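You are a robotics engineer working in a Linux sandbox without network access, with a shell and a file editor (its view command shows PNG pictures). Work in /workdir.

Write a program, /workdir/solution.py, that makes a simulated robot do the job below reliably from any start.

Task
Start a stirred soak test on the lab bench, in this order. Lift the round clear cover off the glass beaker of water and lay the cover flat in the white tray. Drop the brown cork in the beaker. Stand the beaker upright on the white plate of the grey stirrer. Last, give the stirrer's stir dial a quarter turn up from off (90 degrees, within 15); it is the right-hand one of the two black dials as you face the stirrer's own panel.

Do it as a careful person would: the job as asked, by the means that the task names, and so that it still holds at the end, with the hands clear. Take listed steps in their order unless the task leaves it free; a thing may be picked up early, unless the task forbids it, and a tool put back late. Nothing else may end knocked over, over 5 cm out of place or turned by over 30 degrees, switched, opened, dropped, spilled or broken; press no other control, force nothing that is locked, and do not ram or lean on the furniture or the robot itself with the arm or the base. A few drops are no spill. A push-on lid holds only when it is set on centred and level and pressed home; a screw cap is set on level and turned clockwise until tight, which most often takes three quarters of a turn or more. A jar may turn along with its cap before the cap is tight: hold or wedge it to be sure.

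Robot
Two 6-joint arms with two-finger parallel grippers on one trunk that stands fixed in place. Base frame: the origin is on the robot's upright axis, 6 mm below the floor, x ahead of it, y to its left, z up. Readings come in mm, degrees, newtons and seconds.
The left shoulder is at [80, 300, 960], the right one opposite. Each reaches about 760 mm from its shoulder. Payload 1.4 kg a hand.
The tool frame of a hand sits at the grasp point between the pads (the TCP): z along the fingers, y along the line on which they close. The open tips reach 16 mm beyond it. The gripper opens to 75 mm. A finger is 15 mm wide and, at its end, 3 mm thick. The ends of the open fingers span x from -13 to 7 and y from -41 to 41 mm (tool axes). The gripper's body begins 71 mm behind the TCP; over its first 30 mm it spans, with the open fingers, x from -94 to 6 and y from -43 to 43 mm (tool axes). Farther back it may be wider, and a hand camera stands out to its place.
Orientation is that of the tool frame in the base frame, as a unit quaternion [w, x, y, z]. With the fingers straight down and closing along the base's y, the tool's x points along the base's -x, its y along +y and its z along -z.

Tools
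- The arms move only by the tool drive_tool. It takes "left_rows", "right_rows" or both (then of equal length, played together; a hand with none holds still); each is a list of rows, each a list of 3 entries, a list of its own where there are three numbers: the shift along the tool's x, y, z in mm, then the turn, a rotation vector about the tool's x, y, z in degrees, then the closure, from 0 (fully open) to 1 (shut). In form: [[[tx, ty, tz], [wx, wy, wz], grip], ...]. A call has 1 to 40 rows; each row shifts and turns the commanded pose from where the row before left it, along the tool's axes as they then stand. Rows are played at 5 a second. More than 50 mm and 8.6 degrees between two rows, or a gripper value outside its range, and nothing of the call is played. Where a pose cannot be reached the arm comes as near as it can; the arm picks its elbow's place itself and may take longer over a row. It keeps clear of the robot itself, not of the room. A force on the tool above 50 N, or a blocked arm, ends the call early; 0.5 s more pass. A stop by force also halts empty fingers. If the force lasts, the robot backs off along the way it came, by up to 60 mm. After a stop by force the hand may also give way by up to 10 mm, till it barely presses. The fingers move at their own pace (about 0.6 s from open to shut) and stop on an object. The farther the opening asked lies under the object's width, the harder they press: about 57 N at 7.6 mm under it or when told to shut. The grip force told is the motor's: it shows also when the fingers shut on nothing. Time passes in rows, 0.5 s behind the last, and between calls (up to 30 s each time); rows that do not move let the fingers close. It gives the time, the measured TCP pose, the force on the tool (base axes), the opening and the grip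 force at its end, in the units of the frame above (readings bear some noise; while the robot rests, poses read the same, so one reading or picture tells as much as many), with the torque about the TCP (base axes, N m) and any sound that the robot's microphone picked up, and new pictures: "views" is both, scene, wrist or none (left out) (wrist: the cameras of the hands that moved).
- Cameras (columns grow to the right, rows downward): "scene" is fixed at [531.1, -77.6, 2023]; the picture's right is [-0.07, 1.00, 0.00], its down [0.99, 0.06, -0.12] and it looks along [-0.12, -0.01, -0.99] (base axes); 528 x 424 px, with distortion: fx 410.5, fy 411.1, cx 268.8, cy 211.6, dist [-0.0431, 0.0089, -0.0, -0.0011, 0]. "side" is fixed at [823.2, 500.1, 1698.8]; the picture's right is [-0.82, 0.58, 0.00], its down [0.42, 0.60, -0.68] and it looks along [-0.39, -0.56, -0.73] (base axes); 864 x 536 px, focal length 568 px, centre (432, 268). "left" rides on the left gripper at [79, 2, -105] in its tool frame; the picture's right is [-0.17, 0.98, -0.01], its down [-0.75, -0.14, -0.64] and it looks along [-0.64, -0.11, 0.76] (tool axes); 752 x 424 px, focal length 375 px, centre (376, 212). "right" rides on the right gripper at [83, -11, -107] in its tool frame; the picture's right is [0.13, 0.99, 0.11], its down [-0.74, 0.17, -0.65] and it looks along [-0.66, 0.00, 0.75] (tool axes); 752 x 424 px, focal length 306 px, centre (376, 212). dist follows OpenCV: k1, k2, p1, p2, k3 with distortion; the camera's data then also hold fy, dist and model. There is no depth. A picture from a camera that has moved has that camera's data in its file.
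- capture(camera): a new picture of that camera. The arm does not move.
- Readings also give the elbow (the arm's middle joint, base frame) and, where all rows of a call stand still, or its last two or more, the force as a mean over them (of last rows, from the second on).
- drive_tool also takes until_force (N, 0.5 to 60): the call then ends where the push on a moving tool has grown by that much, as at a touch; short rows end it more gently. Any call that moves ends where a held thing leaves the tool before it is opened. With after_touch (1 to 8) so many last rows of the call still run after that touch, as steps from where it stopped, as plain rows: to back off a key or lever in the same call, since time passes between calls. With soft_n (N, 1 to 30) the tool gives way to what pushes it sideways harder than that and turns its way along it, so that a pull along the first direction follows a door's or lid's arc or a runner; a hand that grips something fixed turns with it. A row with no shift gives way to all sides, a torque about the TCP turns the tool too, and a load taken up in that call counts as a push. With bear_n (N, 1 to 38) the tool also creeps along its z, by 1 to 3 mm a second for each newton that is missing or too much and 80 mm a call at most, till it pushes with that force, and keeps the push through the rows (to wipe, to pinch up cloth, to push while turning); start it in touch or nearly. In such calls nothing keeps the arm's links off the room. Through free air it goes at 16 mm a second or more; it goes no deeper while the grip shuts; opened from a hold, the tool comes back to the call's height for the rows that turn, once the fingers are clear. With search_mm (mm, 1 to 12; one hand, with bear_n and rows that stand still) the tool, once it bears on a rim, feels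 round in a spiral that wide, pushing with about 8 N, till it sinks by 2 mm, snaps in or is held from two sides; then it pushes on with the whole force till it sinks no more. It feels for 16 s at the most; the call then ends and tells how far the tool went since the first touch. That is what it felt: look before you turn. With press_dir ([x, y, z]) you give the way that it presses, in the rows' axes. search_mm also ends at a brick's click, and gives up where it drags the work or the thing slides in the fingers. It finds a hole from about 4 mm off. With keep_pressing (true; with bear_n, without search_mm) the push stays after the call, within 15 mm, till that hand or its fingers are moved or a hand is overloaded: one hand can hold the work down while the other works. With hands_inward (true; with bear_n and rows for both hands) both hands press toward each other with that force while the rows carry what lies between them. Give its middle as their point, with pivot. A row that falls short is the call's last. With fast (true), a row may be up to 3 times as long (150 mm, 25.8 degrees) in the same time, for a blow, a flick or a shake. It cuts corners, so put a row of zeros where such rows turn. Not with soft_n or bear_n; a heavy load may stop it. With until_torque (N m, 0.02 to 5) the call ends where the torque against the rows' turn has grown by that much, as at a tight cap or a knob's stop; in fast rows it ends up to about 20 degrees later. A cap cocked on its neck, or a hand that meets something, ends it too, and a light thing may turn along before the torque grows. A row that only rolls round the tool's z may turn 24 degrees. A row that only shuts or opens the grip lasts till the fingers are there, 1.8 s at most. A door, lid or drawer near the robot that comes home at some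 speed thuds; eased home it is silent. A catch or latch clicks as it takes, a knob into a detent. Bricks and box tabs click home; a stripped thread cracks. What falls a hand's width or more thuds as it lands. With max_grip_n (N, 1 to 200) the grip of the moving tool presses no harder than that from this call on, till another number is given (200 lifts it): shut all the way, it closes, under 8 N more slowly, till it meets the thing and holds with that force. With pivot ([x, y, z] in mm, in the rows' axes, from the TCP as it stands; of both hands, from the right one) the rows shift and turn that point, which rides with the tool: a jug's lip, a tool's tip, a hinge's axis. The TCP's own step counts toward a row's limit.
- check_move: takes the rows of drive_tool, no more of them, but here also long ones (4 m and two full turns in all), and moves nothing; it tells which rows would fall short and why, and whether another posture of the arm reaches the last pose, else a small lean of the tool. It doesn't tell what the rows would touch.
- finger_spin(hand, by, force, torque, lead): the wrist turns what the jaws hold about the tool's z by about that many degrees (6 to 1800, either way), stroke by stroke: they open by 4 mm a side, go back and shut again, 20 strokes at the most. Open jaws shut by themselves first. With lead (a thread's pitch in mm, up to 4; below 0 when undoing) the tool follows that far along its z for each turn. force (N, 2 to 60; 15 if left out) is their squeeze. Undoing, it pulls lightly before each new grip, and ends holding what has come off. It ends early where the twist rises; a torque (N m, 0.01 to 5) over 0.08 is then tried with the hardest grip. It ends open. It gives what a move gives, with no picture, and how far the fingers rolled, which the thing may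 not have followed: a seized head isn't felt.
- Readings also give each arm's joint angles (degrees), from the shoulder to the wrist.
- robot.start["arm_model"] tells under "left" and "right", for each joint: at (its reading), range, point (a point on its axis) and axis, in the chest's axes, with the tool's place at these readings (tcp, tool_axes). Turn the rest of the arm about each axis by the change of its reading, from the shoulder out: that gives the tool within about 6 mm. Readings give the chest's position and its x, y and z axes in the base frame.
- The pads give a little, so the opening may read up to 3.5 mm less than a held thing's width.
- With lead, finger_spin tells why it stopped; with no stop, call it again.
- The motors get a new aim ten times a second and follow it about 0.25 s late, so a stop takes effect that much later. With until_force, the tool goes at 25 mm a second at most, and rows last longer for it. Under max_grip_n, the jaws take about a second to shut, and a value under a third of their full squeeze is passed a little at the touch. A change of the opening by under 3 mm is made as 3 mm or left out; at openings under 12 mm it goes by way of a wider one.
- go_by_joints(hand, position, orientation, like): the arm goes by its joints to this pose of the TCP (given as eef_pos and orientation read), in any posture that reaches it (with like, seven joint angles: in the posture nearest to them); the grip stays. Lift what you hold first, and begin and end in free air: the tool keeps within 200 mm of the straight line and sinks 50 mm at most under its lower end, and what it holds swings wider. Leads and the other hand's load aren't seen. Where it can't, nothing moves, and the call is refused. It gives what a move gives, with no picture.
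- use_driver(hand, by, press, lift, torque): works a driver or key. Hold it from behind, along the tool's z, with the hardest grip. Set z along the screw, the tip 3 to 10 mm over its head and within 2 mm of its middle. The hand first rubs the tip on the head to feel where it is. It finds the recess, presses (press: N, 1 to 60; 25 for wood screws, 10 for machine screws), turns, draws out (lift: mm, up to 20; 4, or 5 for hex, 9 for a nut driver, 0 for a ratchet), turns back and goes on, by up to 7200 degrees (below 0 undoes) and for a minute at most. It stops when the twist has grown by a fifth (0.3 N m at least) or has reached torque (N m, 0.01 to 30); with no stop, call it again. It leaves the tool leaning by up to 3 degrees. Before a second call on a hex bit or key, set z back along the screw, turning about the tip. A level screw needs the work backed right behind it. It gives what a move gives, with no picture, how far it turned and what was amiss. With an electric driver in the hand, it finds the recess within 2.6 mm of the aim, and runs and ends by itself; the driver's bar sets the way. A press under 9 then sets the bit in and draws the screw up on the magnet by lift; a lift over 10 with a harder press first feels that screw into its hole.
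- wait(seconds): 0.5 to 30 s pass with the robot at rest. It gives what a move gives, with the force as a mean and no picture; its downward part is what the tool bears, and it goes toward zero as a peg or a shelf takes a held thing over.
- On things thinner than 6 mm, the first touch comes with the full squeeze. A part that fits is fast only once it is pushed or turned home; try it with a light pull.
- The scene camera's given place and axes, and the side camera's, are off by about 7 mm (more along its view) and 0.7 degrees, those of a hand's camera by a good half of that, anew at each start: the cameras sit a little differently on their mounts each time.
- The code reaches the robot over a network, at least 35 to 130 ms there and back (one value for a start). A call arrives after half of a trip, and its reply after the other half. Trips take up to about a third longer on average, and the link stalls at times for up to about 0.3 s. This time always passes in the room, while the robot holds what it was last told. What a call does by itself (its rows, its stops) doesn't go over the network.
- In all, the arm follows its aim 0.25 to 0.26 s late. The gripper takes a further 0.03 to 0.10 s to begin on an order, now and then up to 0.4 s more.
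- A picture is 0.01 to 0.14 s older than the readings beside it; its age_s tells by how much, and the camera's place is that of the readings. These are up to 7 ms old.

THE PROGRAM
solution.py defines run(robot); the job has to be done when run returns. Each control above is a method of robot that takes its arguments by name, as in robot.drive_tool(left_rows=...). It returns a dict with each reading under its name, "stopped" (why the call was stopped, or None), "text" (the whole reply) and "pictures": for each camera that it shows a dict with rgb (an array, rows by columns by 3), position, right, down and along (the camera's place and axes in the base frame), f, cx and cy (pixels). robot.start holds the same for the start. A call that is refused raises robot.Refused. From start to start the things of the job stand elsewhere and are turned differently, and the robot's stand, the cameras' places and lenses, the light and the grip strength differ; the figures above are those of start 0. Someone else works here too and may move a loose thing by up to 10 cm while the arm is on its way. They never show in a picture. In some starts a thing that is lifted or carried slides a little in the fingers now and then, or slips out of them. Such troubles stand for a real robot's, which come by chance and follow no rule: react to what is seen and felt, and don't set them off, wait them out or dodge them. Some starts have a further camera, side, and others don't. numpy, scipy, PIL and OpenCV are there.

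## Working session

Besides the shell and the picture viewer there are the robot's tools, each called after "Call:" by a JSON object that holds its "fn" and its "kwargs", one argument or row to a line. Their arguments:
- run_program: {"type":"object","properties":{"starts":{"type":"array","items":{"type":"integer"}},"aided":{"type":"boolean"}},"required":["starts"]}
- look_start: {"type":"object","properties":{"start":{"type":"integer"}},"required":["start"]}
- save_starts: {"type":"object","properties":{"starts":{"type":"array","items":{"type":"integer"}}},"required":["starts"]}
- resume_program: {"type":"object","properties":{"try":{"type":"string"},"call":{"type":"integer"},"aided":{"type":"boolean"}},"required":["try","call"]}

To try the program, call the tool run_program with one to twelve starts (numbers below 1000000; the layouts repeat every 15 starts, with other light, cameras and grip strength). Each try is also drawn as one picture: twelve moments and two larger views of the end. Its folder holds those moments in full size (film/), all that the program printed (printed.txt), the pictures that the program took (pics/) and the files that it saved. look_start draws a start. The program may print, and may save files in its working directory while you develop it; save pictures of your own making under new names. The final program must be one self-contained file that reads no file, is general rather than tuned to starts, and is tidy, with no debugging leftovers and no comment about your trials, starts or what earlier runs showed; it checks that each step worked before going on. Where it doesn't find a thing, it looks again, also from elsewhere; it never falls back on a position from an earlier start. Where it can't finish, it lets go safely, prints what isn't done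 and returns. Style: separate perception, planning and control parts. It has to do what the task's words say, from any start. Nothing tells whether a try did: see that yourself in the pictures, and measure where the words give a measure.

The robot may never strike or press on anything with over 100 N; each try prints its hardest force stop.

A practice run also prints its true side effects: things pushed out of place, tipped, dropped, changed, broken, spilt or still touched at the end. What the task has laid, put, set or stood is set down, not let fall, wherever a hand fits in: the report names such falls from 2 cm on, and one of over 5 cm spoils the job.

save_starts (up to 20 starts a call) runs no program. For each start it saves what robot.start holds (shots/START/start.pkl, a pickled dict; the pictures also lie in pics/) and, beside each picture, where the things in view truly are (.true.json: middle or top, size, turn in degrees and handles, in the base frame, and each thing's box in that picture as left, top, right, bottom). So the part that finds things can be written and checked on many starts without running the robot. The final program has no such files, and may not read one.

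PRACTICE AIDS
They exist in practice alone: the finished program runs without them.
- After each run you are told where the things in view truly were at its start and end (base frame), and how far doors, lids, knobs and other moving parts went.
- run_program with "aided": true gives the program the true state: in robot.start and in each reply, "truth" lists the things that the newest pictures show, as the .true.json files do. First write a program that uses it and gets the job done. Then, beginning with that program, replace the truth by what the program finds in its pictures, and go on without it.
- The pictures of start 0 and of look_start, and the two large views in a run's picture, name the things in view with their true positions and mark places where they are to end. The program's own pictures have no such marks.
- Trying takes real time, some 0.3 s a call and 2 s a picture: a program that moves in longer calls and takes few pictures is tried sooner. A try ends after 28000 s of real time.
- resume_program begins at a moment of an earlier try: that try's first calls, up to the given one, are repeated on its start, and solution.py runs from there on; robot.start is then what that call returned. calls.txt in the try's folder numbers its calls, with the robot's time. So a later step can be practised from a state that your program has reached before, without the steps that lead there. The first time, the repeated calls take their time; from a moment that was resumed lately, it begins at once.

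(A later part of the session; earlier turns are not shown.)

```bash
cd /workdir && cp src_v5/e_plan.py src/ && ./mk.sh final && diff solution.py v5_solution.py; sed -n 1,470p solution.py
```

```text
1877 lines
10c10
< from itertools import dropwhile, product, takewhile
---
> from itertools import product, takewhile
1868,1874c1868,1875
<              "stand the beaker on the stirrer": job.move_beaker, "turn the stir dial": job.turn_dial}
<     undone = list(dropwhile(lambda name: job.persist(steps[name]), steps))
<     if undone or not job.persist(job.finish):
<         job.give_up()
<     if not all(arm.parked for arm in job.arms.values()):
<         undone.append("clear the hands")
<     print(f"Not done: {', '.join(undone)}." if undone else "All steps are done.")
---
>              "stand the beaker on the stirrer": job.move_beaker, "turn the stir dial": job.turn_dial, "clear the hands": job.finish}
>     for index, step in enumerate(steps.values()):
>         if not job.persist(step):
>             job.give_up()
>             print("Not done:", ", ".join(list(steps)[index:]))
>             break
>     else:
>         print("All steps are done.")
"""Start a stirred soak test: uncover the beaker, add the cork, stand the beaker on the stirrer, turn the stir dial.

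Lengths are in mm and angles in degrees, in the robot's base frame unless another frame is named.
The parts, in order: geometry, perception, planning, control, and the job's steps.
"""
import copy
from collections import namedtuple
from contextlib import suppress
from functools import cached_property
from itertools import dropwhile, product, takewhile

import cv2
import numpy as np
from scipy.spatial.transform import Rotation

# ======================================================================================================
# Geometry
# ======================================================================================================

AHEAD, LEFT, UP = np.eye(3)
FLAT = np.array([1.0, 1.0, 0.0])
HANDS = ("left", "right")


def norm(vector):
    return float(np.linalg.norm(vector))


def unit(vector):
    return np.asarray(vector, float) / max(norm(vector), 1e-12)


def spin(vector):
    """Rotation matrix of a rotation vector."""
    return cv2.Rodrigues(np.radians(np.asarray(vector, float)))[0]


def spin_of(matrix):
    """Rotation vector of a rotation matrix."""
    return np.degrees(Rotation.from_matrix(matrix).as_rotvec())


def bearing(vector):
    return float(np.degrees(np.arctan2(vector[1], vector[0])))


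def heading(yaw):
    return spin(UP * yaw)[:, 0]


def tool_axes(yaw, pitch, roll=0.0):
    """Fingers pointing along yaw and dipping by pitch. With no roll they close level, the camera beneath them."""
    return spin(UP * yaw) @ spin(LEFT * (90 + pitch)) @ spin(UP * roll)


class Pose:
    """A frame: its origin p and its axes, the columns of R."""

    def __init__(self, p=(0, 0, 0), R=np.eye(3)):
        self.p, self.R = np.array(p, float), np.array(R, float)

    def __matmul__(self, other):
        return Pose(self.p + self.R @ other.p, self.R @ other.R)

    def __add__(self, shift):
        return Pose(self.p + shift, self.R)

    def __call__(self, points):
        return np.asarray(points, float) @ self.R.T + self.p

    def local(self, points):
        return (np.asarray(points, float) - self.p) @ self.R

    def inverse(self):
        return Pose(-self.p @ self.R, self.R.T)

    def advanced(self, distance):
        return self + self.R[:, 2] * distance

    def nudged(self, twist):
        """Shifted by twist[:3] and turned by twist[3:], in its own axes."""
        return self @ Pose(twist[:3], spin(twist[3:]))

    def swung(self, vector, pivot):
        """Turned by a rotation vector about a point."""
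        turn = spin(vector)
        return Pose(pivot + turn @ (self.p - pivot), turn @ self.R)

    def toward(self, other, share):
        return Pose(self.p + share * (other.p - self.p), self.R @ spin(share * spin_of(self.R.T @ other.R)))


class Kinematics:
    """An arm with a slewing base, three pitch joints and a wrist that yaws and rolls."""

    def __init__(self, model, chest):
        self.used = np.flatnonzero(np.any(model["axis"], axis=1))
        self.rest = np.array(model["at"])[self.used]
        self.limits = np.array(model["range"])[self.used]
        self.points = np.array(model["point"])[self.used] + chest
        self.axes = np.array([unit(model["axis"][joint]) for joint in self.used])
        axes = Rotation.from_matrix(np.transpose(model["tool_axes"])).as_matrix()
        self.tool = Pose(np.add(model["tcp"], chest), axes)
        links = self.links([0, 0, 90, 0, 90, 0])
        points = [link(point) for link, point in zip(links, self.points)]
        axes = [link.R @ axis for link, axis in zip(links, self.axes)]
        wrist = points[5] + axes[5] * ((points[4] - points[5]) @ axes[5])
        self.base = points[0]
        self.shoulder = complex(points[1][0] - points[0][0], points[1][2])
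        self.upper, self.fore, self.palm = (complex(*(b - a)[::2]) for a, b in zip(points[1:4], points[2:4] + [wrist]))
        self.wrist = (links[-1] @ self.tool).local(wrist)
        self.senses = np.sign([axes[0][2], axes[4][2], axes[5][0]])

    def links(self, angles):
        """How each link has moved from where the model has it."""
        links = [Pose()]
        for point, axis, change in zip(self.points, self.axes, angles - self.rest):
            turn = spin(axis * change)
            links.append(links[-1] @ Pose(point - turn @ point, turn))
        return links[1:]

    def forward(self, angles):
        return self.links(angles)[-1] @ self.tool

    def inverse(self, pose):
        """Joint angles for a pose of the tool, with the elbow up; None if it is too far."""
        wrist = pose(self.wrist)
        slew = bearing(wrist - self.base)
        across, _, along = pose.R.T @ spin(UP * slew)
        pitch = np.arctan2(-along[2], along[0])
        beneath = np.array([-np.sin(pitch), 0.0, -np.cos(pitch)])
        yaw = np.degrees(np.arcsin(np.clip(along[1], -1, 1)))
        roll = np.degrees(np.arctan2(np.linalg.det([beneath, across, along]), beneath @ across))
        span = complex(norm((wrist - self.base)[:2]), wrist[2]) - self.shoulder - self.palm * np.exp(-1j * pitch)
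        upper, fore = abs(self.upper), abs(self.fore)
        cosine = (abs(span) ** 2 - upper ** 2 - fore ** 2) / (2 * upper * fore)
        if abs(cosine) > 1:
            return None
        bend = np.arccos(cosine)
        shoulder = np.angle(self.upper / span * (upper + fore * np.exp(-1j * bend)))
        elbow = bend - np.angle(self.upper / self.fore)
        pitches = np.degrees([shoulder, elbow + np.pi / 2, pitch - shoulder - elbow])
        return np.array([slew * self.senses[0], *pitches, 90 + yaw * self.senses[1], roll * self.senses[2]])


def oblong(length, width, z=0.0, corner=0.0):
    """A level ring of points round a rectangle, counterclockwise, with rounded corners if asked."""
    signs = np.array([[1, 1], [-1, 1], [-1, -1], [1, -1]])
    steps = np.array([0, 30, 60, 90] if corner else [0])
    angles = np.radians(90 * np.arange(4)[:, None] + steps).ravel()
    centres = np.repeat(signs * [length / 2 - corner, width / 2 - corner], len(steps), axis=0)
    return np.column_stack([centres + corner * np.c_[np.cos(angles), np.sin(angles)], np.full(len(angles), z)])


def circle(radius, z=0.0, count=48):
    angles = np.arange(count) * 2 * np.pi / count
    return np.column_stack([radius * np.cos(angles), radius * np.sin(angles), np.full(count, z)])


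class Solid:
    """The convex body between two rings of points, with what a picture shows of it.

    tone names the colour channel that sets it off and the sign of the step into it (0: either way).
    shown names the edges to look for: its outline along the first ring, the last ring and the sides, and the whole rim.
    """

    def __init__(self, first, last, tone=("light", 0), shown="first last sides", clear=False):
        self.points = np.vstack([first, last])
        self.count, self.tone, self.shown, self.clear = len(first), tone, shown, clear

    def placed(self, pose, scale=1.0):
        return Solid(*np.split(pose(self.points * scale), 2), self.tone, self.shown, self.clear)

    @cached_property
    def planes(self):
        """Outward normals and offsets of the side faces, then of the two ends."""
        first, last = np.split(self.points, 2)
        normals = np.cross(np.roll(last, -1, 0) - first, last - np.roll(first, -1, 0))
        ends = [np.cross(ring - ring[0], np.roll(ring, -1, 0) - ring[0]).sum(0) for ring in (first, last)]
        normals = np.vstack([normals, *ends])
        anchors = np.vstack([(first + last + np.roll(first + last, -1, 0)) / 4, first.mean(0), last.mean(0)])
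        outward = np.sign(np.sum(normals * (anchors - self.points.mean(0)), 1))
        normals *= (outward / np.linalg.norm(normals, axis=1))[:, None]
        return normals, np.sum(normals * anchors, 1)

    def distance(self, points):
        """How far points lie outside of it, at least; below zero inside."""
        normals, offsets = self.planes
        return (points @ normals.T - offsets).max(-1)

    def hides(self, eye, points, slack=3.0):
        normals, offsets = self.planes
        rates = (points - eye) @ normals.T + 1e-9
        shares = (offsets - normals @ eye) / rates
        enters, leaves = np.where(rates < 0, shares, 0).max(1), np.where(rates > 0, shares, np.inf).min(1)
        return (enters < leaves) & ((1 - enters) * np.linalg.norm(points - eye, axis=1) > slack)

    def edges(self, eye):
        """The shown edges as pairs of indices into its points."""
        normals, offsets = self.planes
        facing, n = normals @ eye > offsets, self.count
        this, following = np.arange(n), (np.arange(n) + 1) % n
        groups = {"first": (this, following, facing[:n] != facing[n]),
                  "last": (this + n, following + n, facing[:n] != facing[n + 1]),
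                  "sides": (following, following + n, facing[:n] != facing[following]),
                  "rim": (this + n, following + n, np.full(n, True))}
        return np.vstack([np.zeros((0, 2), int)] + [np.c_[a, b][drawn] for name, (a, b, drawn) in groups.items() if name in self.shown])


# ======================================================================================================
# Perception: cameras, and fitting solids to the edges in their pictures
# ======================================================================================================

class Edges:
    """An image's light, yellow and red channels and their slopes, in units of a clear edge."""

    CLEAR_EDGE = {"light": 0.016, "yellow": 0.007, "red": 0.02}
    SECTORS = 12

    def __init__(self, rgb):
        self.rgb = np.asarray(rgb)
        self.size = np.array(self.rgb.shape[1::-1])
        red, green, blue = cv2.split(cv2.GaussianBlur(self.rgb.astype(np.float32), (0, 0), 0.7))
        light = (red + green + blue) / 3 + 40
        self.channels = {"light": 2 * np.sqrt(light / np.median(light)),
                         "yellow": cv2.GaussianBlur(((red + green) / 2 - blue) / light, (0, 0), 0.8),
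                         "red": cv2.GaussianBlur((red - (green + blue) / 2) / light, (0, 0), 0.6)}
        self.slopes = {name: np.dstack([cv2.Scharr(plane, -1, 1, 0), cv2.Scharr(plane, -1, 0, 1)])
                       / (32 * self.CLEAR_EDGE[name]) for name, plane in self.channels.items()}
        redder = cv2.blur(self.channels["red"], (3, 3)) - cv2.blur(self.channels["red"], (151, 151))
        self.brown = cv2.dilate((redder > 0.08).astype(np.uint8), np.ones((3, 3), np.uint8))
        self.maps = {}

    def edge_map(self, channel, signed, tolerance):
        """Per direction and pixel of the half-size picture: how well an edge that faces this way fits there, 0 to 255."""
        key = channel, signed, tolerance
        if key not in self.maps:
            slope = self.slopes[channel]
            layers = []
            for angle in np.arange(self.SECTORS) * 2 * np.pi / self.SECTORS:
                if not signed and angle >= np.pi - 1e-6:
                    layers += layers
                    break
                cosine, sine = np.float32([np.cos(angle), np.sin(angle)])
                across, along = slope[..., 0] * cosine + slope[..., 1] * sine, slope[..., 1] * cosine - slope[..., 0] * sine
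                strength = np.maximum((across if signed else np.abs(across)) - 1.5 * np.abs(along), 0)
                layer = cv2.resize(strength / (strength + 1), None, fx=0.5, fy=0.5, interpolation=cv2.INTER_AREA)
                reach = int(tolerance / 4)
                layer = cv2.dilate(layer, cv2.getStructuringElement(cv2.MORPH_ELLIPSE, (2 * reach + 1,) * 2))
                layers.append(cv2.convertScaleAbs(cv2.GaussianBlur(layer, (0, 0), tolerance / 4), alpha=255))
            self.maps[key] = np.array(layers)
        return self.maps[key]


class Picture(Edges):
    """A camera's image with its lens and its pose as read."""

    def __init__(self, data):
        super().__init__(data["rgb"])
        axes = Rotation.from_matrix(np.column_stack([data["right"], data["down"], data["along"]])).as_matrix()
        self.pose = Pose(data["position"], axes)
        self.focal = np.array([data["f"], data.get("fy", data["f"])])
        self.centre = np.array([data["cx"], data["cy"]]) - 0.5
        self.distortion = data.get("dist")

    def project(self, camera, points):
        """Pixels of points as seen from a camera pose."""
        local = camera.local(points)
        flat = local[..., :2] / np.maximum(local[..., 2:], 5.0)
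        if self.distortion is not None:
            k1, k2, p1, p2, k3 = self.distortion
            r2 = np.minimum(np.sum(flat ** 2, -1, keepdims=True), 2.0)
            flat = flat * (1 + r2 * (k1 + r2 * (k2 + r2 * k3)) + 2 * flat @ [[p2], [p1]]) + r2 * [p2, p1]
        return flat * self.focal + self.centre


def sample(image, pixels, border=cv2.BORDER_REPLICATE):
    """An image's values at a 2-D array of pixels."""
    return cv2.remap(image, pixels.astype(np.float32), None, cv2.INTER_LINEAR, borderMode=border)


class Belief:
    """Named groups of numbers with one joint Gaussian uncertainty."""

    def __init__(self, mean=(), covariance=np.zeros((0, 0)), slots=()):
        self.mean, self.covariance, self.slots = np.array(mean, float), covariance.copy(), dict(slots)

    def __contains__(self, name):
        return name in self.slots

    def __getitem__(self, name):
        return self.mean[self.slots[name]]

    def shifted(self, indices=(), change=0.0):
        other = Belief(self.mean, self.covariance, self.slots)
        other.mean[list(indices)] += change
        return other

    def indices(self, names):
        return np.concatenate([self.slots[name] for name in dict.fromkeys(names)])

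    def set(self, name, values, spread):
        """Add a group, or forget what was known of it."""
        if name not in self.slots:
            self.slots[name] = len(self.mean) + np.arange(len(values))
            self.mean, self.covariance = np.pad(self.mean, (0, len(values))), np.pad(self.covariance, (0, len(values)))
        slot = self.slots[name]
        self.mean[slot] = values
        self.covariance[slot, :] = self.covariance[:, slot] = 0
        return self.loosen(name, spread)

    def loosen(self, name, spread):
        slot = self.slots[name]
        self.covariance[slot, slot] += np.square(spread) + 1e-12
        return self

    def fade(self, name, kept, spread):
        """Let a group drift back toward zero with this spread, keeping a share of what it was."""
        slot = self.slots[name]
        self.mean[slot] *= kept
        self.covariance[slot, :] *= kept
        self.covariance[:, slot] *= kept
        self.loosen(name, np.sqrt(1 - kept ** 2) * np.asarray(spread))

    def informed(self, indices, rows, misses):
        """The belief after measurements rows @ change = misses, each of unit noise."""
        weight, linked = rows.T @ rows, self.covariance[:, indices]
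        gain = linked @ np.linalg.inv(np.eye(len(indices)) + weight @ linked[indices])
        covariance = self.covariance - gain @ weight @ linked.T
        return Belief(self.mean + gain @ rows.T @ misses, (covariance + covariance.T) / 2, self.slots)


class Outline:
    """Points along the edges that a view should show of some things, and how they move with the belief."""

    def __init__(self, view, belief, names, indices=(), spacing=4.0):
        picture, camera = view.picture, view.camera(belief)
        solids = [(name, solid) for name in names for solid in view.solids(belief, name)]
        screens = [solid for name in view.screens if name not in names for solid in view.solids(belief, name)]
        screens += [solid for name, solid in solids if name in view.screens]
        points = np.vstack([solid.points for _, solid in solids])
        pixels, in_front = picture.project(camera, points), camera.local(points)[:, 2] > 10
        parts, start = [], 0
        for index, (name, solid) in enumerate(solids):
            pairs = solid.edges(camera.p) + start
            spans = pixels[pairs[:, 1]] - pixels[pairs[:, 0]]
            lengths = np.minimum(np.linalg.norm(spans, axis=1), 600) * in_front[pairs].all(1)
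            marks = np.arange(spacing / 2, lengths.sum(), spacing)
            edge = np.searchsorted(np.cumsum(lengths), marks)
            share = ((np.cumsum(lengths)[edge] - marks) / lengths[edge])[:, None]
            a, b = pairs[edge].T
            spots = share * pixels[a] + (1 - share) * pixels[b]
            normals = spans[edge] @ [[0, 1], [-1, 0]] / np.linalg.norm(spans[edge], axis=1, keepdims=True)
            middle = pixels[start:start + len(solid.points)].mean(0)
            normals *= np.where(np.sum(normals * (middle - spots), 1) * (solid.tone[1] or 1) < 0, -1, 1)[:, None]
            seen = view.shows(name, spots)
            near = share / camera.local(points[a])[:, 2:], (1 - share) / camera.local(points[b])[:, 2:]
            places = (near[0] * points[a] + near[1] * points[b]) / (near[0] + near[1])
            for screen in screens:
                if screen is not solid and not screen.clear and seen.any():
                    seen &= ~screen.hides(camera.p, places)
            parts.append([part[seen] for part in (a, b, share, spots, normals, np.full(len(a), index))])
            start += len(solid.points)
        a, b, share, self.spots, self.normals, owner = map(np.concatenate, zip(*parts))
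        self.picture = picture
        self.channel = np.array([solid.tone[0] for _, solid in solids])[owner]
        self.signed = np.array([solid.tone[1] != 0 for _, solid in solids])[owner]
        self.pixel_size = camera.local((points[a] + points[b]) / 2)[:, 2] / picture.focal[0]
        self.motion = np.zeros((len(a), 2, len(indices)))
        for column, index in enumerate(indices):
            other = belief.shifted([index], 1e-3)
            moved = np.vstack([solid.points for name in names for solid in view.solids(other, name)])
            change = (picture.project(view.camera(other), moved) - pixels) / 1e-3
            self.motion[..., column] = share * change[a] + (1 - share) * change[b]

    def kinds(self):
        for channel, signed in sorted(set(zip(self.channel, self.signed))):
            yield channel, signed, np.flatnonzero((self.channel == channel) & (self.signed == signed))

    def scores(self, changes, tolerance, most=260):
        """For each row of changes to the belief: about how many of the points come to lie on an edge."""
        total, stride = np.zeros(len(changes)), 1 + len(self.spots) // most
        for channel, signed, which in self.kinds():
            which, layers = which[::stride], self.picture.edge_map(channel, signed, tolerance)
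            angles = np.arctan2(self.normals[which, 1], self.normals[which, 0])
            sector = np.rint(angles * len(layers) / (2 * np.pi)).astype(int) % len(layers)
            cells = ((self.spots[which, :, None] + self.motion[which] @ changes.T + 0.5) / 2).astype(int)
            column, row = np.clip(cells[:, 0], 0, layers.shape[2] - 1), np.clip(cells[:, 1], 0, layers.shape[1] - 1)
            total += stride / 255 * layers[sector[:, None], row, column].sum(0)
        return total

    def offsets(self, reach):
        """How far along its normal each point is from the best edge nearby, and that edge's strength (0 to 1)."""
        steps = np.arange(-reach - 0.5, reach + 0.6, 0.5)
        offset, strength = np.zeros((2, len(self.spots)))
        for channel, signed, which in self.kinds():
            normals = self.normals[which, None]
            tangents = normals @ [[0, 1], [-1, 0]]
            line = self.spots[which, None] + steps[:, None] * normals
            slope = np.mean([sample(self.picture.slopes[channel], line + side * tangents) for side in (-2, 0, 2)], 0)
            across, along = np.sum(slope * normals, 2), np.sum(slope * tangents, 2)
            across = across if signed else np.abs(across)
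            before, here, after = across[:, :-2], across[:, 1:-1], across[:, 2:]
            peaks = np.maximum(here - np.abs(along[:, 1:-1]), 0) * (here > before) * (here >= after)
            best = np.arange(len(which)), np.argmax(peaks * np.exp(-(steps[1:-1] / reach) ** 2), 1)
            bend = np.minimum(before[best] - 2 * here[best] + after[best], -1e-9)
            offset[which] = steps[1:-1][best[1]] + np.clip(0.25 * (before[best] - after[best]) / bend, -0.25, 0.25)
            strength[which] = peaks[best] ** 2 / (peaks[best] ** 2 + 0.5)
        return offset, strength

    def support(self):
        """The share of the outline that lies on edges; less where little of it is in view."""
        offset, strength = self.offsets(3.0)
        hits = strength * np.exp(-0.5 * (offset / np.hypot(0.9, 0.5 / self.pixel_size)) ** 2)
        return float(hits.sum() / (len(hits) + 5))


def search(view, belief, names, indices):
    """The change of the belief, within its uncertainty, that lays the things best on the picture's edges."""
    random = np.random.default_rng(0)
    values, vectors = np.linalg.eigh(belief.covariance[np.ix_(indices, indices)])
    root = vectors * np.sqrt(np.maximum(values, 0))
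    outline = Outline(view, belief, names, indices)
    if len(outline.spots) < 8:
        return np.zeros(len(indices))
    effect = outline.motion.reshape(-1, len(indices)) @ root
    values, vectors = np.linalg.eigh(effect.T @ effect / len(outline.spots))
    telling = values >= min(0.1, values[-1])
    travel, basis = np.sqrt(values[telling]), root @ vectors[:, telling]
    crowd = np.vstack([np.zeros(len(travel)), 1.2 * random.standard_normal((5000, len(travel)))])
    for tolerance in [step for step in (16, 8, 4) if step < 1.5 * travel[-1]] + [2]:
        for _ in range(5):
            merit = 0.3 * outline.scores(crowd @ basis.T, tolerance) - 0.5 * np.sum(crowd ** 2, 1)
            elite = crowd[np.argsort(-merit)[:50]]
            parents = elite[random.integers(len(elite), size=(3, 700))]
            jitter = random.standard_normal(parents[0].shape) * np.minimum(0.5, 0.4 * tolerance / travel)
            crowd = np.vstack([elite, parents[0] + random.random((700, 1)) * (0.7 * (parents[1] - parents[2]) + jitter)])
    return basis @ crowd[0]


def fit(view, names, belief, guess):
    """The belief after fitting the named things to a view, searching from a guess, and their outline as it then lies."""
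    indices = belief.indices(view.groups(names))
    current = guess.shifted(indices, search(view, guess, names, indices))
    for reach in (4.0, 3.0, 2.5, 2.0):
        outline = Outline(view, current, names, indices)
        if not len(outline.spots):
            break
        offset, strength = outline.offsets(reach)
        rows = np.einsum("nik,ni->nk", outline.motion, outline.normals)
        misses = offset + rows @ (current.mean - belief.mean)[indices]
        noise = np.hypot(0.5, 0.3 / outline.pixel_size)
        for _ in range(4):
            left = (misses - rows @ (current.mean - belief.mean)[indices]) / (noise * reach / 2)
            weight = np.sqrt(strength / (1 + left ** 2)) / (2.5 * noise)
            current = belief.informed(indices, rows * weight[:, None], misses * weight)
    return current, Outline(view, current, names)


# ======================================================================================================
# Perception: the things' shapes, and what is known of where they are
# ======================================================================================================

DARK, PALE, PLAIN = ("light", -1), ("light", 1), ("light", 0)
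YELLOW, BLUE, BROWN = ("yellow", 1), ("yellow", -1), ("red", 1)

# Nominal sizes. Each thing's true scale is measured in the pictures.
BENCH_HEIGHT, PLATE_HEIGHT, PLATE_WIDTH = 880.0, 100.0, 175.0
BEAKER_RADIUS, BEAKER_HEIGHT, WATER_RADIUS, WATER_LEVEL = 35.0, 95.0, 32.8, 19.5
COVER_RADIUS, COVER_THICKNESS = 45.0, 4.6
```

```bash
cd /workdir && cat src/f_control.py src/g_job.py
```

```text
# ======================================================================================================
# Control: moving soft, sticky arms to true poses
# ======================================================================================================

class Arm:
    """Drives one arm. Friction makes each joint trail its aim, so the aim is set that far ahead."""

    SLACK = np.array([0.5, 1.2, 0.7, 0.75, 0.75, 0.7])  # how far an aim moves at least before its joint turns back
    BRISK, GENTLE = (45, 8), (10, 3)  # the tool's longest stride and swing in one row

    def __init__(self, robot, world, hand):
        self.robot, self.world, self.hand, self.kinematics = robot, world, hand, world.kinematics[hand]
        self.aim, self.sense, self.closure = world.angles[hand], np.zeros(6), 0.0
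        self.rising, self.falling = self.SLACK / 2, -self.SLACK / 2
        self.unladen, self.taken_at = None, None

    @property
    def tool(self):
        return self.world.tool(self.hand)

    @property
    def opening(self):
        return self.world.opening[self.hand]

    @property
    def parked(self):
        return norm(self.world.angles[self.hand] - HOME) < 5

    @property
    def origin(self):
        """The tool's pose that has its load where it was taken, though it may have slid since."""
        return self.taken_at @ Pose(self.world.taken[self.world.load(self.hand)].p - self.world.hold(self.hand).p)

    def drive(self, aims):
        """Send the motors through aims, gently if the hand holds the open beaker, and let them come to rest."""
        pace = self.GENTLE if self.world.load(self.hand) == "beaker" else self.BRISK
        poses = [self.kinematics.forward(aim) for aim in [self.aim, *sweep(self.kinematics, [self.aim, *aims], *pace), aims[-1]]]
        steps = [a.inverse() @ b for a, b in zip(poses, poses[1:])]
        rows = [[step.p.tolist(), spin_of(step.R).tolist(), self.closure] for step in steps]
        for first in range(0, len(rows), 40):
            reply = self.robot.drive_tool(**{f"{self.hand}_rows": rows[first:first + 40]})
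            self.world.read(reply)
            if reply["stopped"] or "out of reach" in reply["text"]:
                self.aim = self.world.angles[self.hand]
                raise Setback(f"the {self.hand} arm stopped short ({reply['stopped'] or 'out of reach'})")
        self.aim = aims[-1]

    def follow(self, postures):
        """Go through postures, and learn how far the joints trail there."""
        start = self.world.angles[self.hand]
        aims, last, sense = [self.aim], start, np.zeros(6)
        for angles in postures:
            moving = np.abs(angles - last) > 0.02
            last, sense = np.where(moving, angles, last), np.where(moving, np.sign(angles - last), sense)
            aims.append(np.where(moving, angles + np.where(sense > 0, self.rising, self.falling), aims[-1]))
        self.drive(aims[1:])
        end = self.world.angles[self.hand]
        trail, kept = np.clip(self.aim - end, -6, 6), np.exp(-norm(end - start) / 10)
        slack = kept * (self.rising - self.falling) + (1 - kept) * self.SLACK
        far = np.abs(end - start) > np.where(sense == self.sense, 1, 3)
        self.sense = np.where(sense == 0, self.sense, sense)
        self.rising = np.where(sense > 0, trail, np.where(far, trail + slack, self.rising))
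        self.falling = np.where(sense < 0, trail, np.where(far, trail - slack, self.falling))

    def travel(self, pose):
        goal = self.world.motor_angles(self.hand, pose)
        if goal is None:
            raise Setback(f"the {self.hand} arm can't reach its goal")
        self.follow(route(self.world, self.hand, goal))

    def slide(self, *poses, stride=10.0):
        self.follow(line(self.world, self.hand, poses, stride))

    def settle(self, pose, tolerance):
        """Come to a nearby pose within a tolerance along each tool axis. The light wrist joints take up small misses."""
        wrist = np.eye(6)[3:5]
        for _ in range(10):
            miss, angles = self.tool.local(pose.p) / tolerance, self.world.angles[self.hand]
            if np.abs(miss).max() < 1:
                return
            rates = np.transpose([self.tool.local(self.world.tool(self.hand, angles + joint).p) / tolerance for joint in wrist])
            trim = np.linalg.lstsq(rates, miss, rcond=None)[0]
            if norm(trim) < 1.0 and np.abs(miss - rates @ trim).max() < 0.8:
                self.follow([angles + trim @ wrist])
            else:
                self.slide(pose, stride=5.0)
        if np.abs(self.tool.local(pose.p) / tolerance).max() > 3:
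            raise Setback(f"the {self.hand} hand didn't get to its place")

    def creep(self, pose, tolerance):
        """Advance along the fingers to a pose in ever shorter moves."""
        for remaining in (12, 4):
            if self.tool.local(pose.p)[2] > remaining + 3:
                self.slide(pose.advanced(-remaining), stride=5.0)
        self.settle(pose, tolerance)

    def grip(self, opening):
        self.closure = float(np.clip(1 - opening / FULL_OPENING, 0, 1))
        self.drive([self.aim] * 3)

    def take(self, name, least_opening):
        """Shut the fingers on a thing."""
        before, self.unladen = self.opening, (self.rising, self.falling)
        self.grip(0)
        if self.opening < least_opening:
            self.grip(before)
            raise Setback(f"the fingers missed the {name}")
        self.world.take(name, self.hand)
        self.taken_at = self.tool

    def unload(self, pose):
        """Sink to a pose at which the load is borne from below, and stop holding up its weight."""
        self.rising, self.falling = self.unladen
        trail = (self.rising + self.falling) / 2
        self.drive(sweep(self.kinematics, [self.aim, line(self.world, self.hand, [pose + -6 * UP], 50)[-1] + trail], 3, 1))
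        self.drive([self.world.angles[self.hand] + trail])

    def release(self):
        """Open the fingers. A load as wide as they open may stick: press ever harder till they have slid down off it."""
        tight = self.world.load(self.hand) and self.opening > FULL_OPENING - PAD_GIVE
        self.grip(self.opening + 15)
        if tight:
            rest, trail, height = self.aim, self.aim - self.world.angles[self.hand], self.tool.p[2]
            for pose in plan_strip(self.world, self.hand).poses:
                self.drive([self.world.motor_angles(self.hand, pose) + trail])
                if self.tool.p[2] < height - 18:
                    return
            self.drive([rest])
            raise Setback("the beaker sticks between the open fingers")

    def rise(self):
        """From the starting posture, straight up and in toward the shoulder, then home."""
        if self.parked:
            return
        tool, base = self.tool, self.kinematics.base
        self.slide(Pose(base * FLAT + 230 * unit(FLAT * (tool.p - base)) + max(tool.p[2], base[2] + 80) * UP, tool.R), stride=25)
        angles = self.world.angles[self.hand]
        self.follow(sweep(self.kinematics, [angles, np.r_[angles[0], HOME[1:]], HOME]))
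        self.zero()

    def zero(self):
        """Rows only ever shift the aim, and a stop leaves it uncertain, so give it outright."""
        pose, like = self.kinematics.forward(self.aim), np.zeros(7)
        like[self.kinematics.used] = self.aim
        orientation = np.roll(Rotation.from_matrix(pose.R).as_quat(), 1)
        self.world.read(self.robot.go_by_joints(hand=self.hand, position=pose.p.tolist(), orientation=orientation.tolist(),
                                                like=like.tolist()))

    def back_off(self):
        if self.tool.p[2] < self.world.level() + TRAVEL_HEIGHT - 30 and not self.parked:
            with suppress(Setback):
                self.slide(*plan_retreat(self.world, self.hand).poses)

    def park(self):
        if not self.parked:
            self.follow(route(self.world, self.hand, HOME))
            self.zero()
# ======================================================================================================
# The job's steps
# ======================================================================================================

DIAL_GOAL, DIAL_TOLERANCE = 90.0, 8.0
ATTEMPTS = 6
LEAST_HOLD = 1.5  # fingers shut closer than this are empty
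SAFE_GRIP = 28.0  # a beaker that slides till it is held closer to its rim than this is gripped anew
HOLDERS = {"tray": ("bench",), "beaker": ("bench", "plate"), "cover": ("beaker", "tray", "bench", "plate"),
           "cork": ("bench", "tray", "plate")}
LOOKOUTS = [[-80, -200, 0], [-100, 200, 0], [-200, 0, 0], [-80, -420, 0]]  # in the stirrer's frame


class Job:
    """Each step looks where its things are, acts, and looks again; it raises a Setback if it didn't work."""

    def __init__(self, robot):
        self.world = World(robot.start)
        self.eyes = Eyes(robot, self.world)
        self.arms = {hand: Arm(robot, self.world, hand) for hand in HANDS}
        self.lined_up, self.troubles, self.beaker_fell = set(), (Setback, robot.Refused), False

    def take_arm(self, hand):
        """An arm to work with, its errors measured and the other one out of the way."""
        arm = self.arms[hand]
        for other in self.arms.values():
            if other is not arm:
                other.park()
        if hand not in self.lined_up:
            arm.travel(plan_vantage(self.world, self.world.pose("stirrer")([-80, 0, 80]), [hand]).stops[0])
            if not self.eyes.follow(self.eyes.view(hand), "stirrer"):
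                raise Setback(f"the {hand} camera doesn't see the stirrer")
            self.lined_up.add(hand)
        return arm

    def overview(self, point=None):
        """Views from the fixed cameras and the hands, one of which first goes to look at a point if one is given."""
        hands = [hand for hand in HANDS if not self.world.load(hand)]
        if point is not None:
            plan = plan_vantage(self.world, point, hands)
            arm, hands = self.take_arm(plan.hand), [plan.hand]
            arm.travel(plan.stops[0])
            arm.grip(FULL_OPENING)
        return [self.eyes.view(source) for source in self.eyes.fixed + hands]

    def locate(self, name, holders, views):
        """Find a thing in some views, best near its last place; failing that, look closely there and along the bench."""
        world, eyes = self.world, self.eyes
        last = [world.pose(name).p] if name in world.holder else []
        if any(eyes.find(views, name, holders, place, LIKELY) for place in last) or eyes.find(views, name, holders):
            return
        for place in last + list(world.pose("stirrer")(LOOKOUTS)):
            with suppress(Setback):
                views = self.overview(place)
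                if eyes.find(views, name, holders) or eyes.find(views, name, holders, place, LIKELY):
                    return
        raise Setback(f"the {name} is nowhere to be seen")

    def look(self, arm, name=None):
        """Update the hand's load and a thing from the hand's camera."""
        view, load = self.eyes.view(arm.hand), self.world.load(arm.hand)
        if load and (arm.opening < LEAST_HOLD or not self.eyes.follow(view, load)):
            raise Setback(f"the {load} doesn't show between the fingers")
        if name not in (None, "stirrer") and not self.eyes.follow(view, name):
            raise Setback(f"the {name} isn't where it was")

    def approach(self, name, planner, opening=None):
        """Take a hand through a plan's stops, planning anew if the thing or the hand's load has moved.

        Returns the arm, and the plan's poses as they lie after the last look.
        """
        world = self.world
        for _ in range(8):
            plan = planner(world)
            fresh = plan.hand not in self.lined_up
            arm = self.take_arm(plan.hand)
            if fresh:
                continue
            if opening:
                arm.grip(opening)
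            target, hold, poses = world.pose(name), world.hold(arm.hand), plan.stops + plan.poses
            for index, move in enumerate([arm.travel, arm.slide][:len(plan.stops)]):
                move(poses[index])
                self.look(arm, name)
                shift, slip = world.pose(name) @ target.inverse(), hold @ world.hold(arm.hand).inverse()
                poses = [shift @ pose @ slip for pose in plan.stops + plan.poses]
                change = plan.poses[0].inverse() @ poses[len(plan.stops)]
                if norm(change.p) > 12 or norm(spin_of(change.R)) > 6:
                    break
            else:
                return arm, poses[len(plan.stops):]
        raise Setback(f"the {name} doesn't stay put")

    def survey(self):
        world, eyes = self.world, self.eyes
        for arm in self.arms.values():
            arm.rise()
        views = [eyes.view(camera) for camera in eyes.fixed]
        for name in ("stirrer", "edge"):
            if not any(eyes.find([view], name) for view in views):
                raise Setback(f"the {name} is nowhere to be seen")
        views = self.overview()
        world.holder["cover"] = "beaker"
        world.belief.set("cover", np.zeros(6), [1, 1, 0, 0, 0, 0])
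        for name in ("beaker", "tray", "cork"):
            self.locate(name, ["bench"], views)
        world.belief.loosen("tray", [5, 5, 1, 10, 10, 0])
        world.clutter = clutter_map(world, views[0])

    def uncover(self):
        world = self.world
        if world.holder["cover"] == "tray":
            return
        if world.holder["cover"] not in HANDS:
            arm, (pinch, lifted) = self.approach("beaker", plan_pinch, PINCH_OPENING)
            arm.creep(pinch, [3.0, 2.0, 1.0])
            arm.take("cover", LEAST_HOLD)
            arm.slide(lifted)
            self.look(arm, "beaker")
        arm, (touch, lowered, away) = self.approach("tray", plan_lay)
        arm.slide(touch + 10 * UP)
        arm.settle(touch, 3.0)
        arm.grip(LAY_OPENING)
        world.put("cover", "tray", world.middle("tray"), 8.0)
        arm.slide(lowered, stride=5)
        arm.slide(away, stride=5)
        self.look(arm, "cover")

    def drop_cork(self):
        world = self.world
        if world.holder["cork"] not in HANDS:
            arm, (grasp, *away) = self.approach("cork", plan_cork_grasp, CORK_OPENING)
            arm.creep(grasp, [2.0, 3.0, 2.0])
            arm.take("cork", CORK_RADIUS)
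            arm.slide(*away)
            self.look(arm)
        arm, (release, above, away) = self.approach("beaker", plan_drop)
        arm.slide(above)
        arm.settle(release, 3.0)
        arm.grip(CORK_OPENING)
        del world.holder["cork"]
        arm.slide(above, away)

    def add_cork(self):
        if "cork" in self.world.holder:
            self.drop_cork()
        views = self.overview(self.world.pose("beaker").p)
        if not self.eyes.follow(views[-1], "beaker"):
            raise Setback("the beaker isn't where it was")
        if not cork_is_afloat(views):
            self.locate("cork", HOLDERS["cork"], views)
            raise Setback("the cork isn't in the beaker")

    def lift_beaker(self, place):
        """Take the beaker and raise it to a place's height, checking the hold just off the bench and again up there."""
        world = self.world
        arm, (grasp, *_) = self.approach("beaker", lambda now: plan_beaker_grasp(now, now.pose("stirrer")(place)), FULL_OPENING)
        arm.settle(grasp.advanced(-22), [4.0, 0.7, 4.0])
        arm.creep(grasp, [3.0, 1.0, 1.5])
        self.look(arm, "beaker")
        arm.take("beaker", 2 * BEAKER_RADIUS * world.scale("beaker") - 8)
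        gripped = world.seat("beaker").local(arm.tool.p)[2]
        arm.slide(arm.origin + 18 * UP, stride=4)
        arm.settle(arm.origin + 18 * UP, 5.0)
        self.look(arm)
        if world.seat("beaker").local(arm.tool.p)[2] > max(gripped + 6, -SAFE_GRIP):
            self.stand_beaker(arm, "bench", arm.origin)
            raise Setback("the beaker slid down in the fingers")
        arm.travel(*plan_lift(world, world.pose("stirrer")(place)).poses)
        self.look(arm)

    def carry_beaker(self, holder, place):
        """Stand the beaker on a holder, at a place that is given in the stirrer's frame."""
        if self.world.holder["beaker"] not in HANDS:
            self.lift_beaker(place)
        arm, (stand, _) = self.approach("stirrer", lambda now: plan_set_down(now, now.pose("stirrer")(place)))
        arm.slide(stand + 6 * UP, stride=5)
        self.stand_beaker(arm, holder, stand)

    def stand_beaker(self, arm, holder, pose):
        arm.unload(pose)
        place, away = self.world.pose("beaker").p, arm.tool.advanced(-70)
        arm.release()
        self.world.put("beaker", holder, place, 8.0)
        arm.slide(away, stride=5)
        self.look(arm, "beaker")

    def move_beaker(self):
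        world = self.world
        if world.holder["beaker"] == "bench" and not can_carry(world, world.middle("plate")):
            self.carry_beaker("bench", world.pose("stirrer").local(plan_relay(world)))
        if world.holder["beaker"] != "plate":
            self.carry_beaker("plate", world.pose("stirrer").local(world.middle("plate")))

    def turn_dial(self):
        world = self.world
        for _ in range(4):
            arm, (grasp, *swing, away) = self.approach("stirrer", lambda now: plan_dial(now, DIAL_GOAL), DIAL_OPENING)
            planned = world.belief["dial"][0]
            if not self.eyes.read_dial(self.eyes.view(arm.hand)):
                raise Setback("the stir dial isn't where it was")
            if abs(world.belief["dial"][0] - planned) > DIAL_TOLERANCE:
                continue
            arm.creep(grasp, [1.5, 1.5, 1.0])
            arm.grip(0)
            arm.slide(*swing)
            arm.grip(DIAL_OPENING)
            world.belief.set("dial", [DIAL_GOAL], 20.0)
            arm.slide(away)
            if self.eyes.read_dial(self.eyes.view(arm.hand)) and abs(world.belief["dial"][0] - DIAL_GOAL) < DIAL_TOLERANCE:
                return
        raise Setback("the stir dial doesn't stand at a quarter turn")

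    def finish(self):
        for arm in self.arms.values():
            arm.park()

    def regroup(self):
        """After a setback: free the hands, unless they hold something, and find the things again."""
        world = self.world
        for hand, arm in self.arms.items():
            load = world.load(hand)
            if load or arm.closure == 1:
                arm.grip(0 if load else arm.opening + 15)
            if load and arm.opening < LEAST_HOLD:
                world.put(load, "bench", world.pose(load).p, 0.0)
                self.beaker_fell |= load == "beaker"
                if load == "cork":
                    del world.holder[load]
            arm.back_off()
            if not world.load(hand):
                arm.park()
                arm.grip(FULL_OPENING)
        views = self.overview()
        self.eyes.follow(views[0], "stirrer")
        for name, holders in HOLDERS.items():
            if world.holder.get(name) in holders:
                self.locate(name, holders, views)

    def persist(self, step):
        """Try a step until it works. Tells whether it did."""
        for attempt in range(ATTEMPTS):
            try:
                if attempt and step != self.survey:
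                    self.regroup()
                step()
                return True
            except self.troubles as trouble:
                print(f"Setback: {trouble}")
        return False

    def give_up(self):
        """Put what is held back where it was taken, and clear the hands."""
        for hand, arm in self.arms.items():
            with suppress(*self.troubles):
                if self.world.load(hand):
                    arm.travel(arm.origin + 40 * UP)
                    arm.unload(arm.origin)
                arm.release()
                self.world.holder.pop(self.world.load(hand), None)
                arm.back_off()
                arm.park()


def run(robot):
    job = Job(robot)
    steps = {"find the things": job.survey, "lay the cover in the tray": job.uncover, "drop the cork in the beaker": job.add_cork,
             "stand the beaker on the stirrer": job.move_beaker, "turn the stir dial": job.turn_dial}
    undone = list(dropwhile(lambda name: job.persist(steps[name]), steps))
    if undone or not job.persist(job.finish):
        job.give_up()
    if not all(arm.parked for arm in job.arms.values()):
        undone.append("clear the hands")
    print(f"Not done: {', '.join(undone)}." if undone else "All steps are done.")
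    if job.beaker_fell:
        print("The beaker fell from the fingers on the way, so water may have been spilt.")
```

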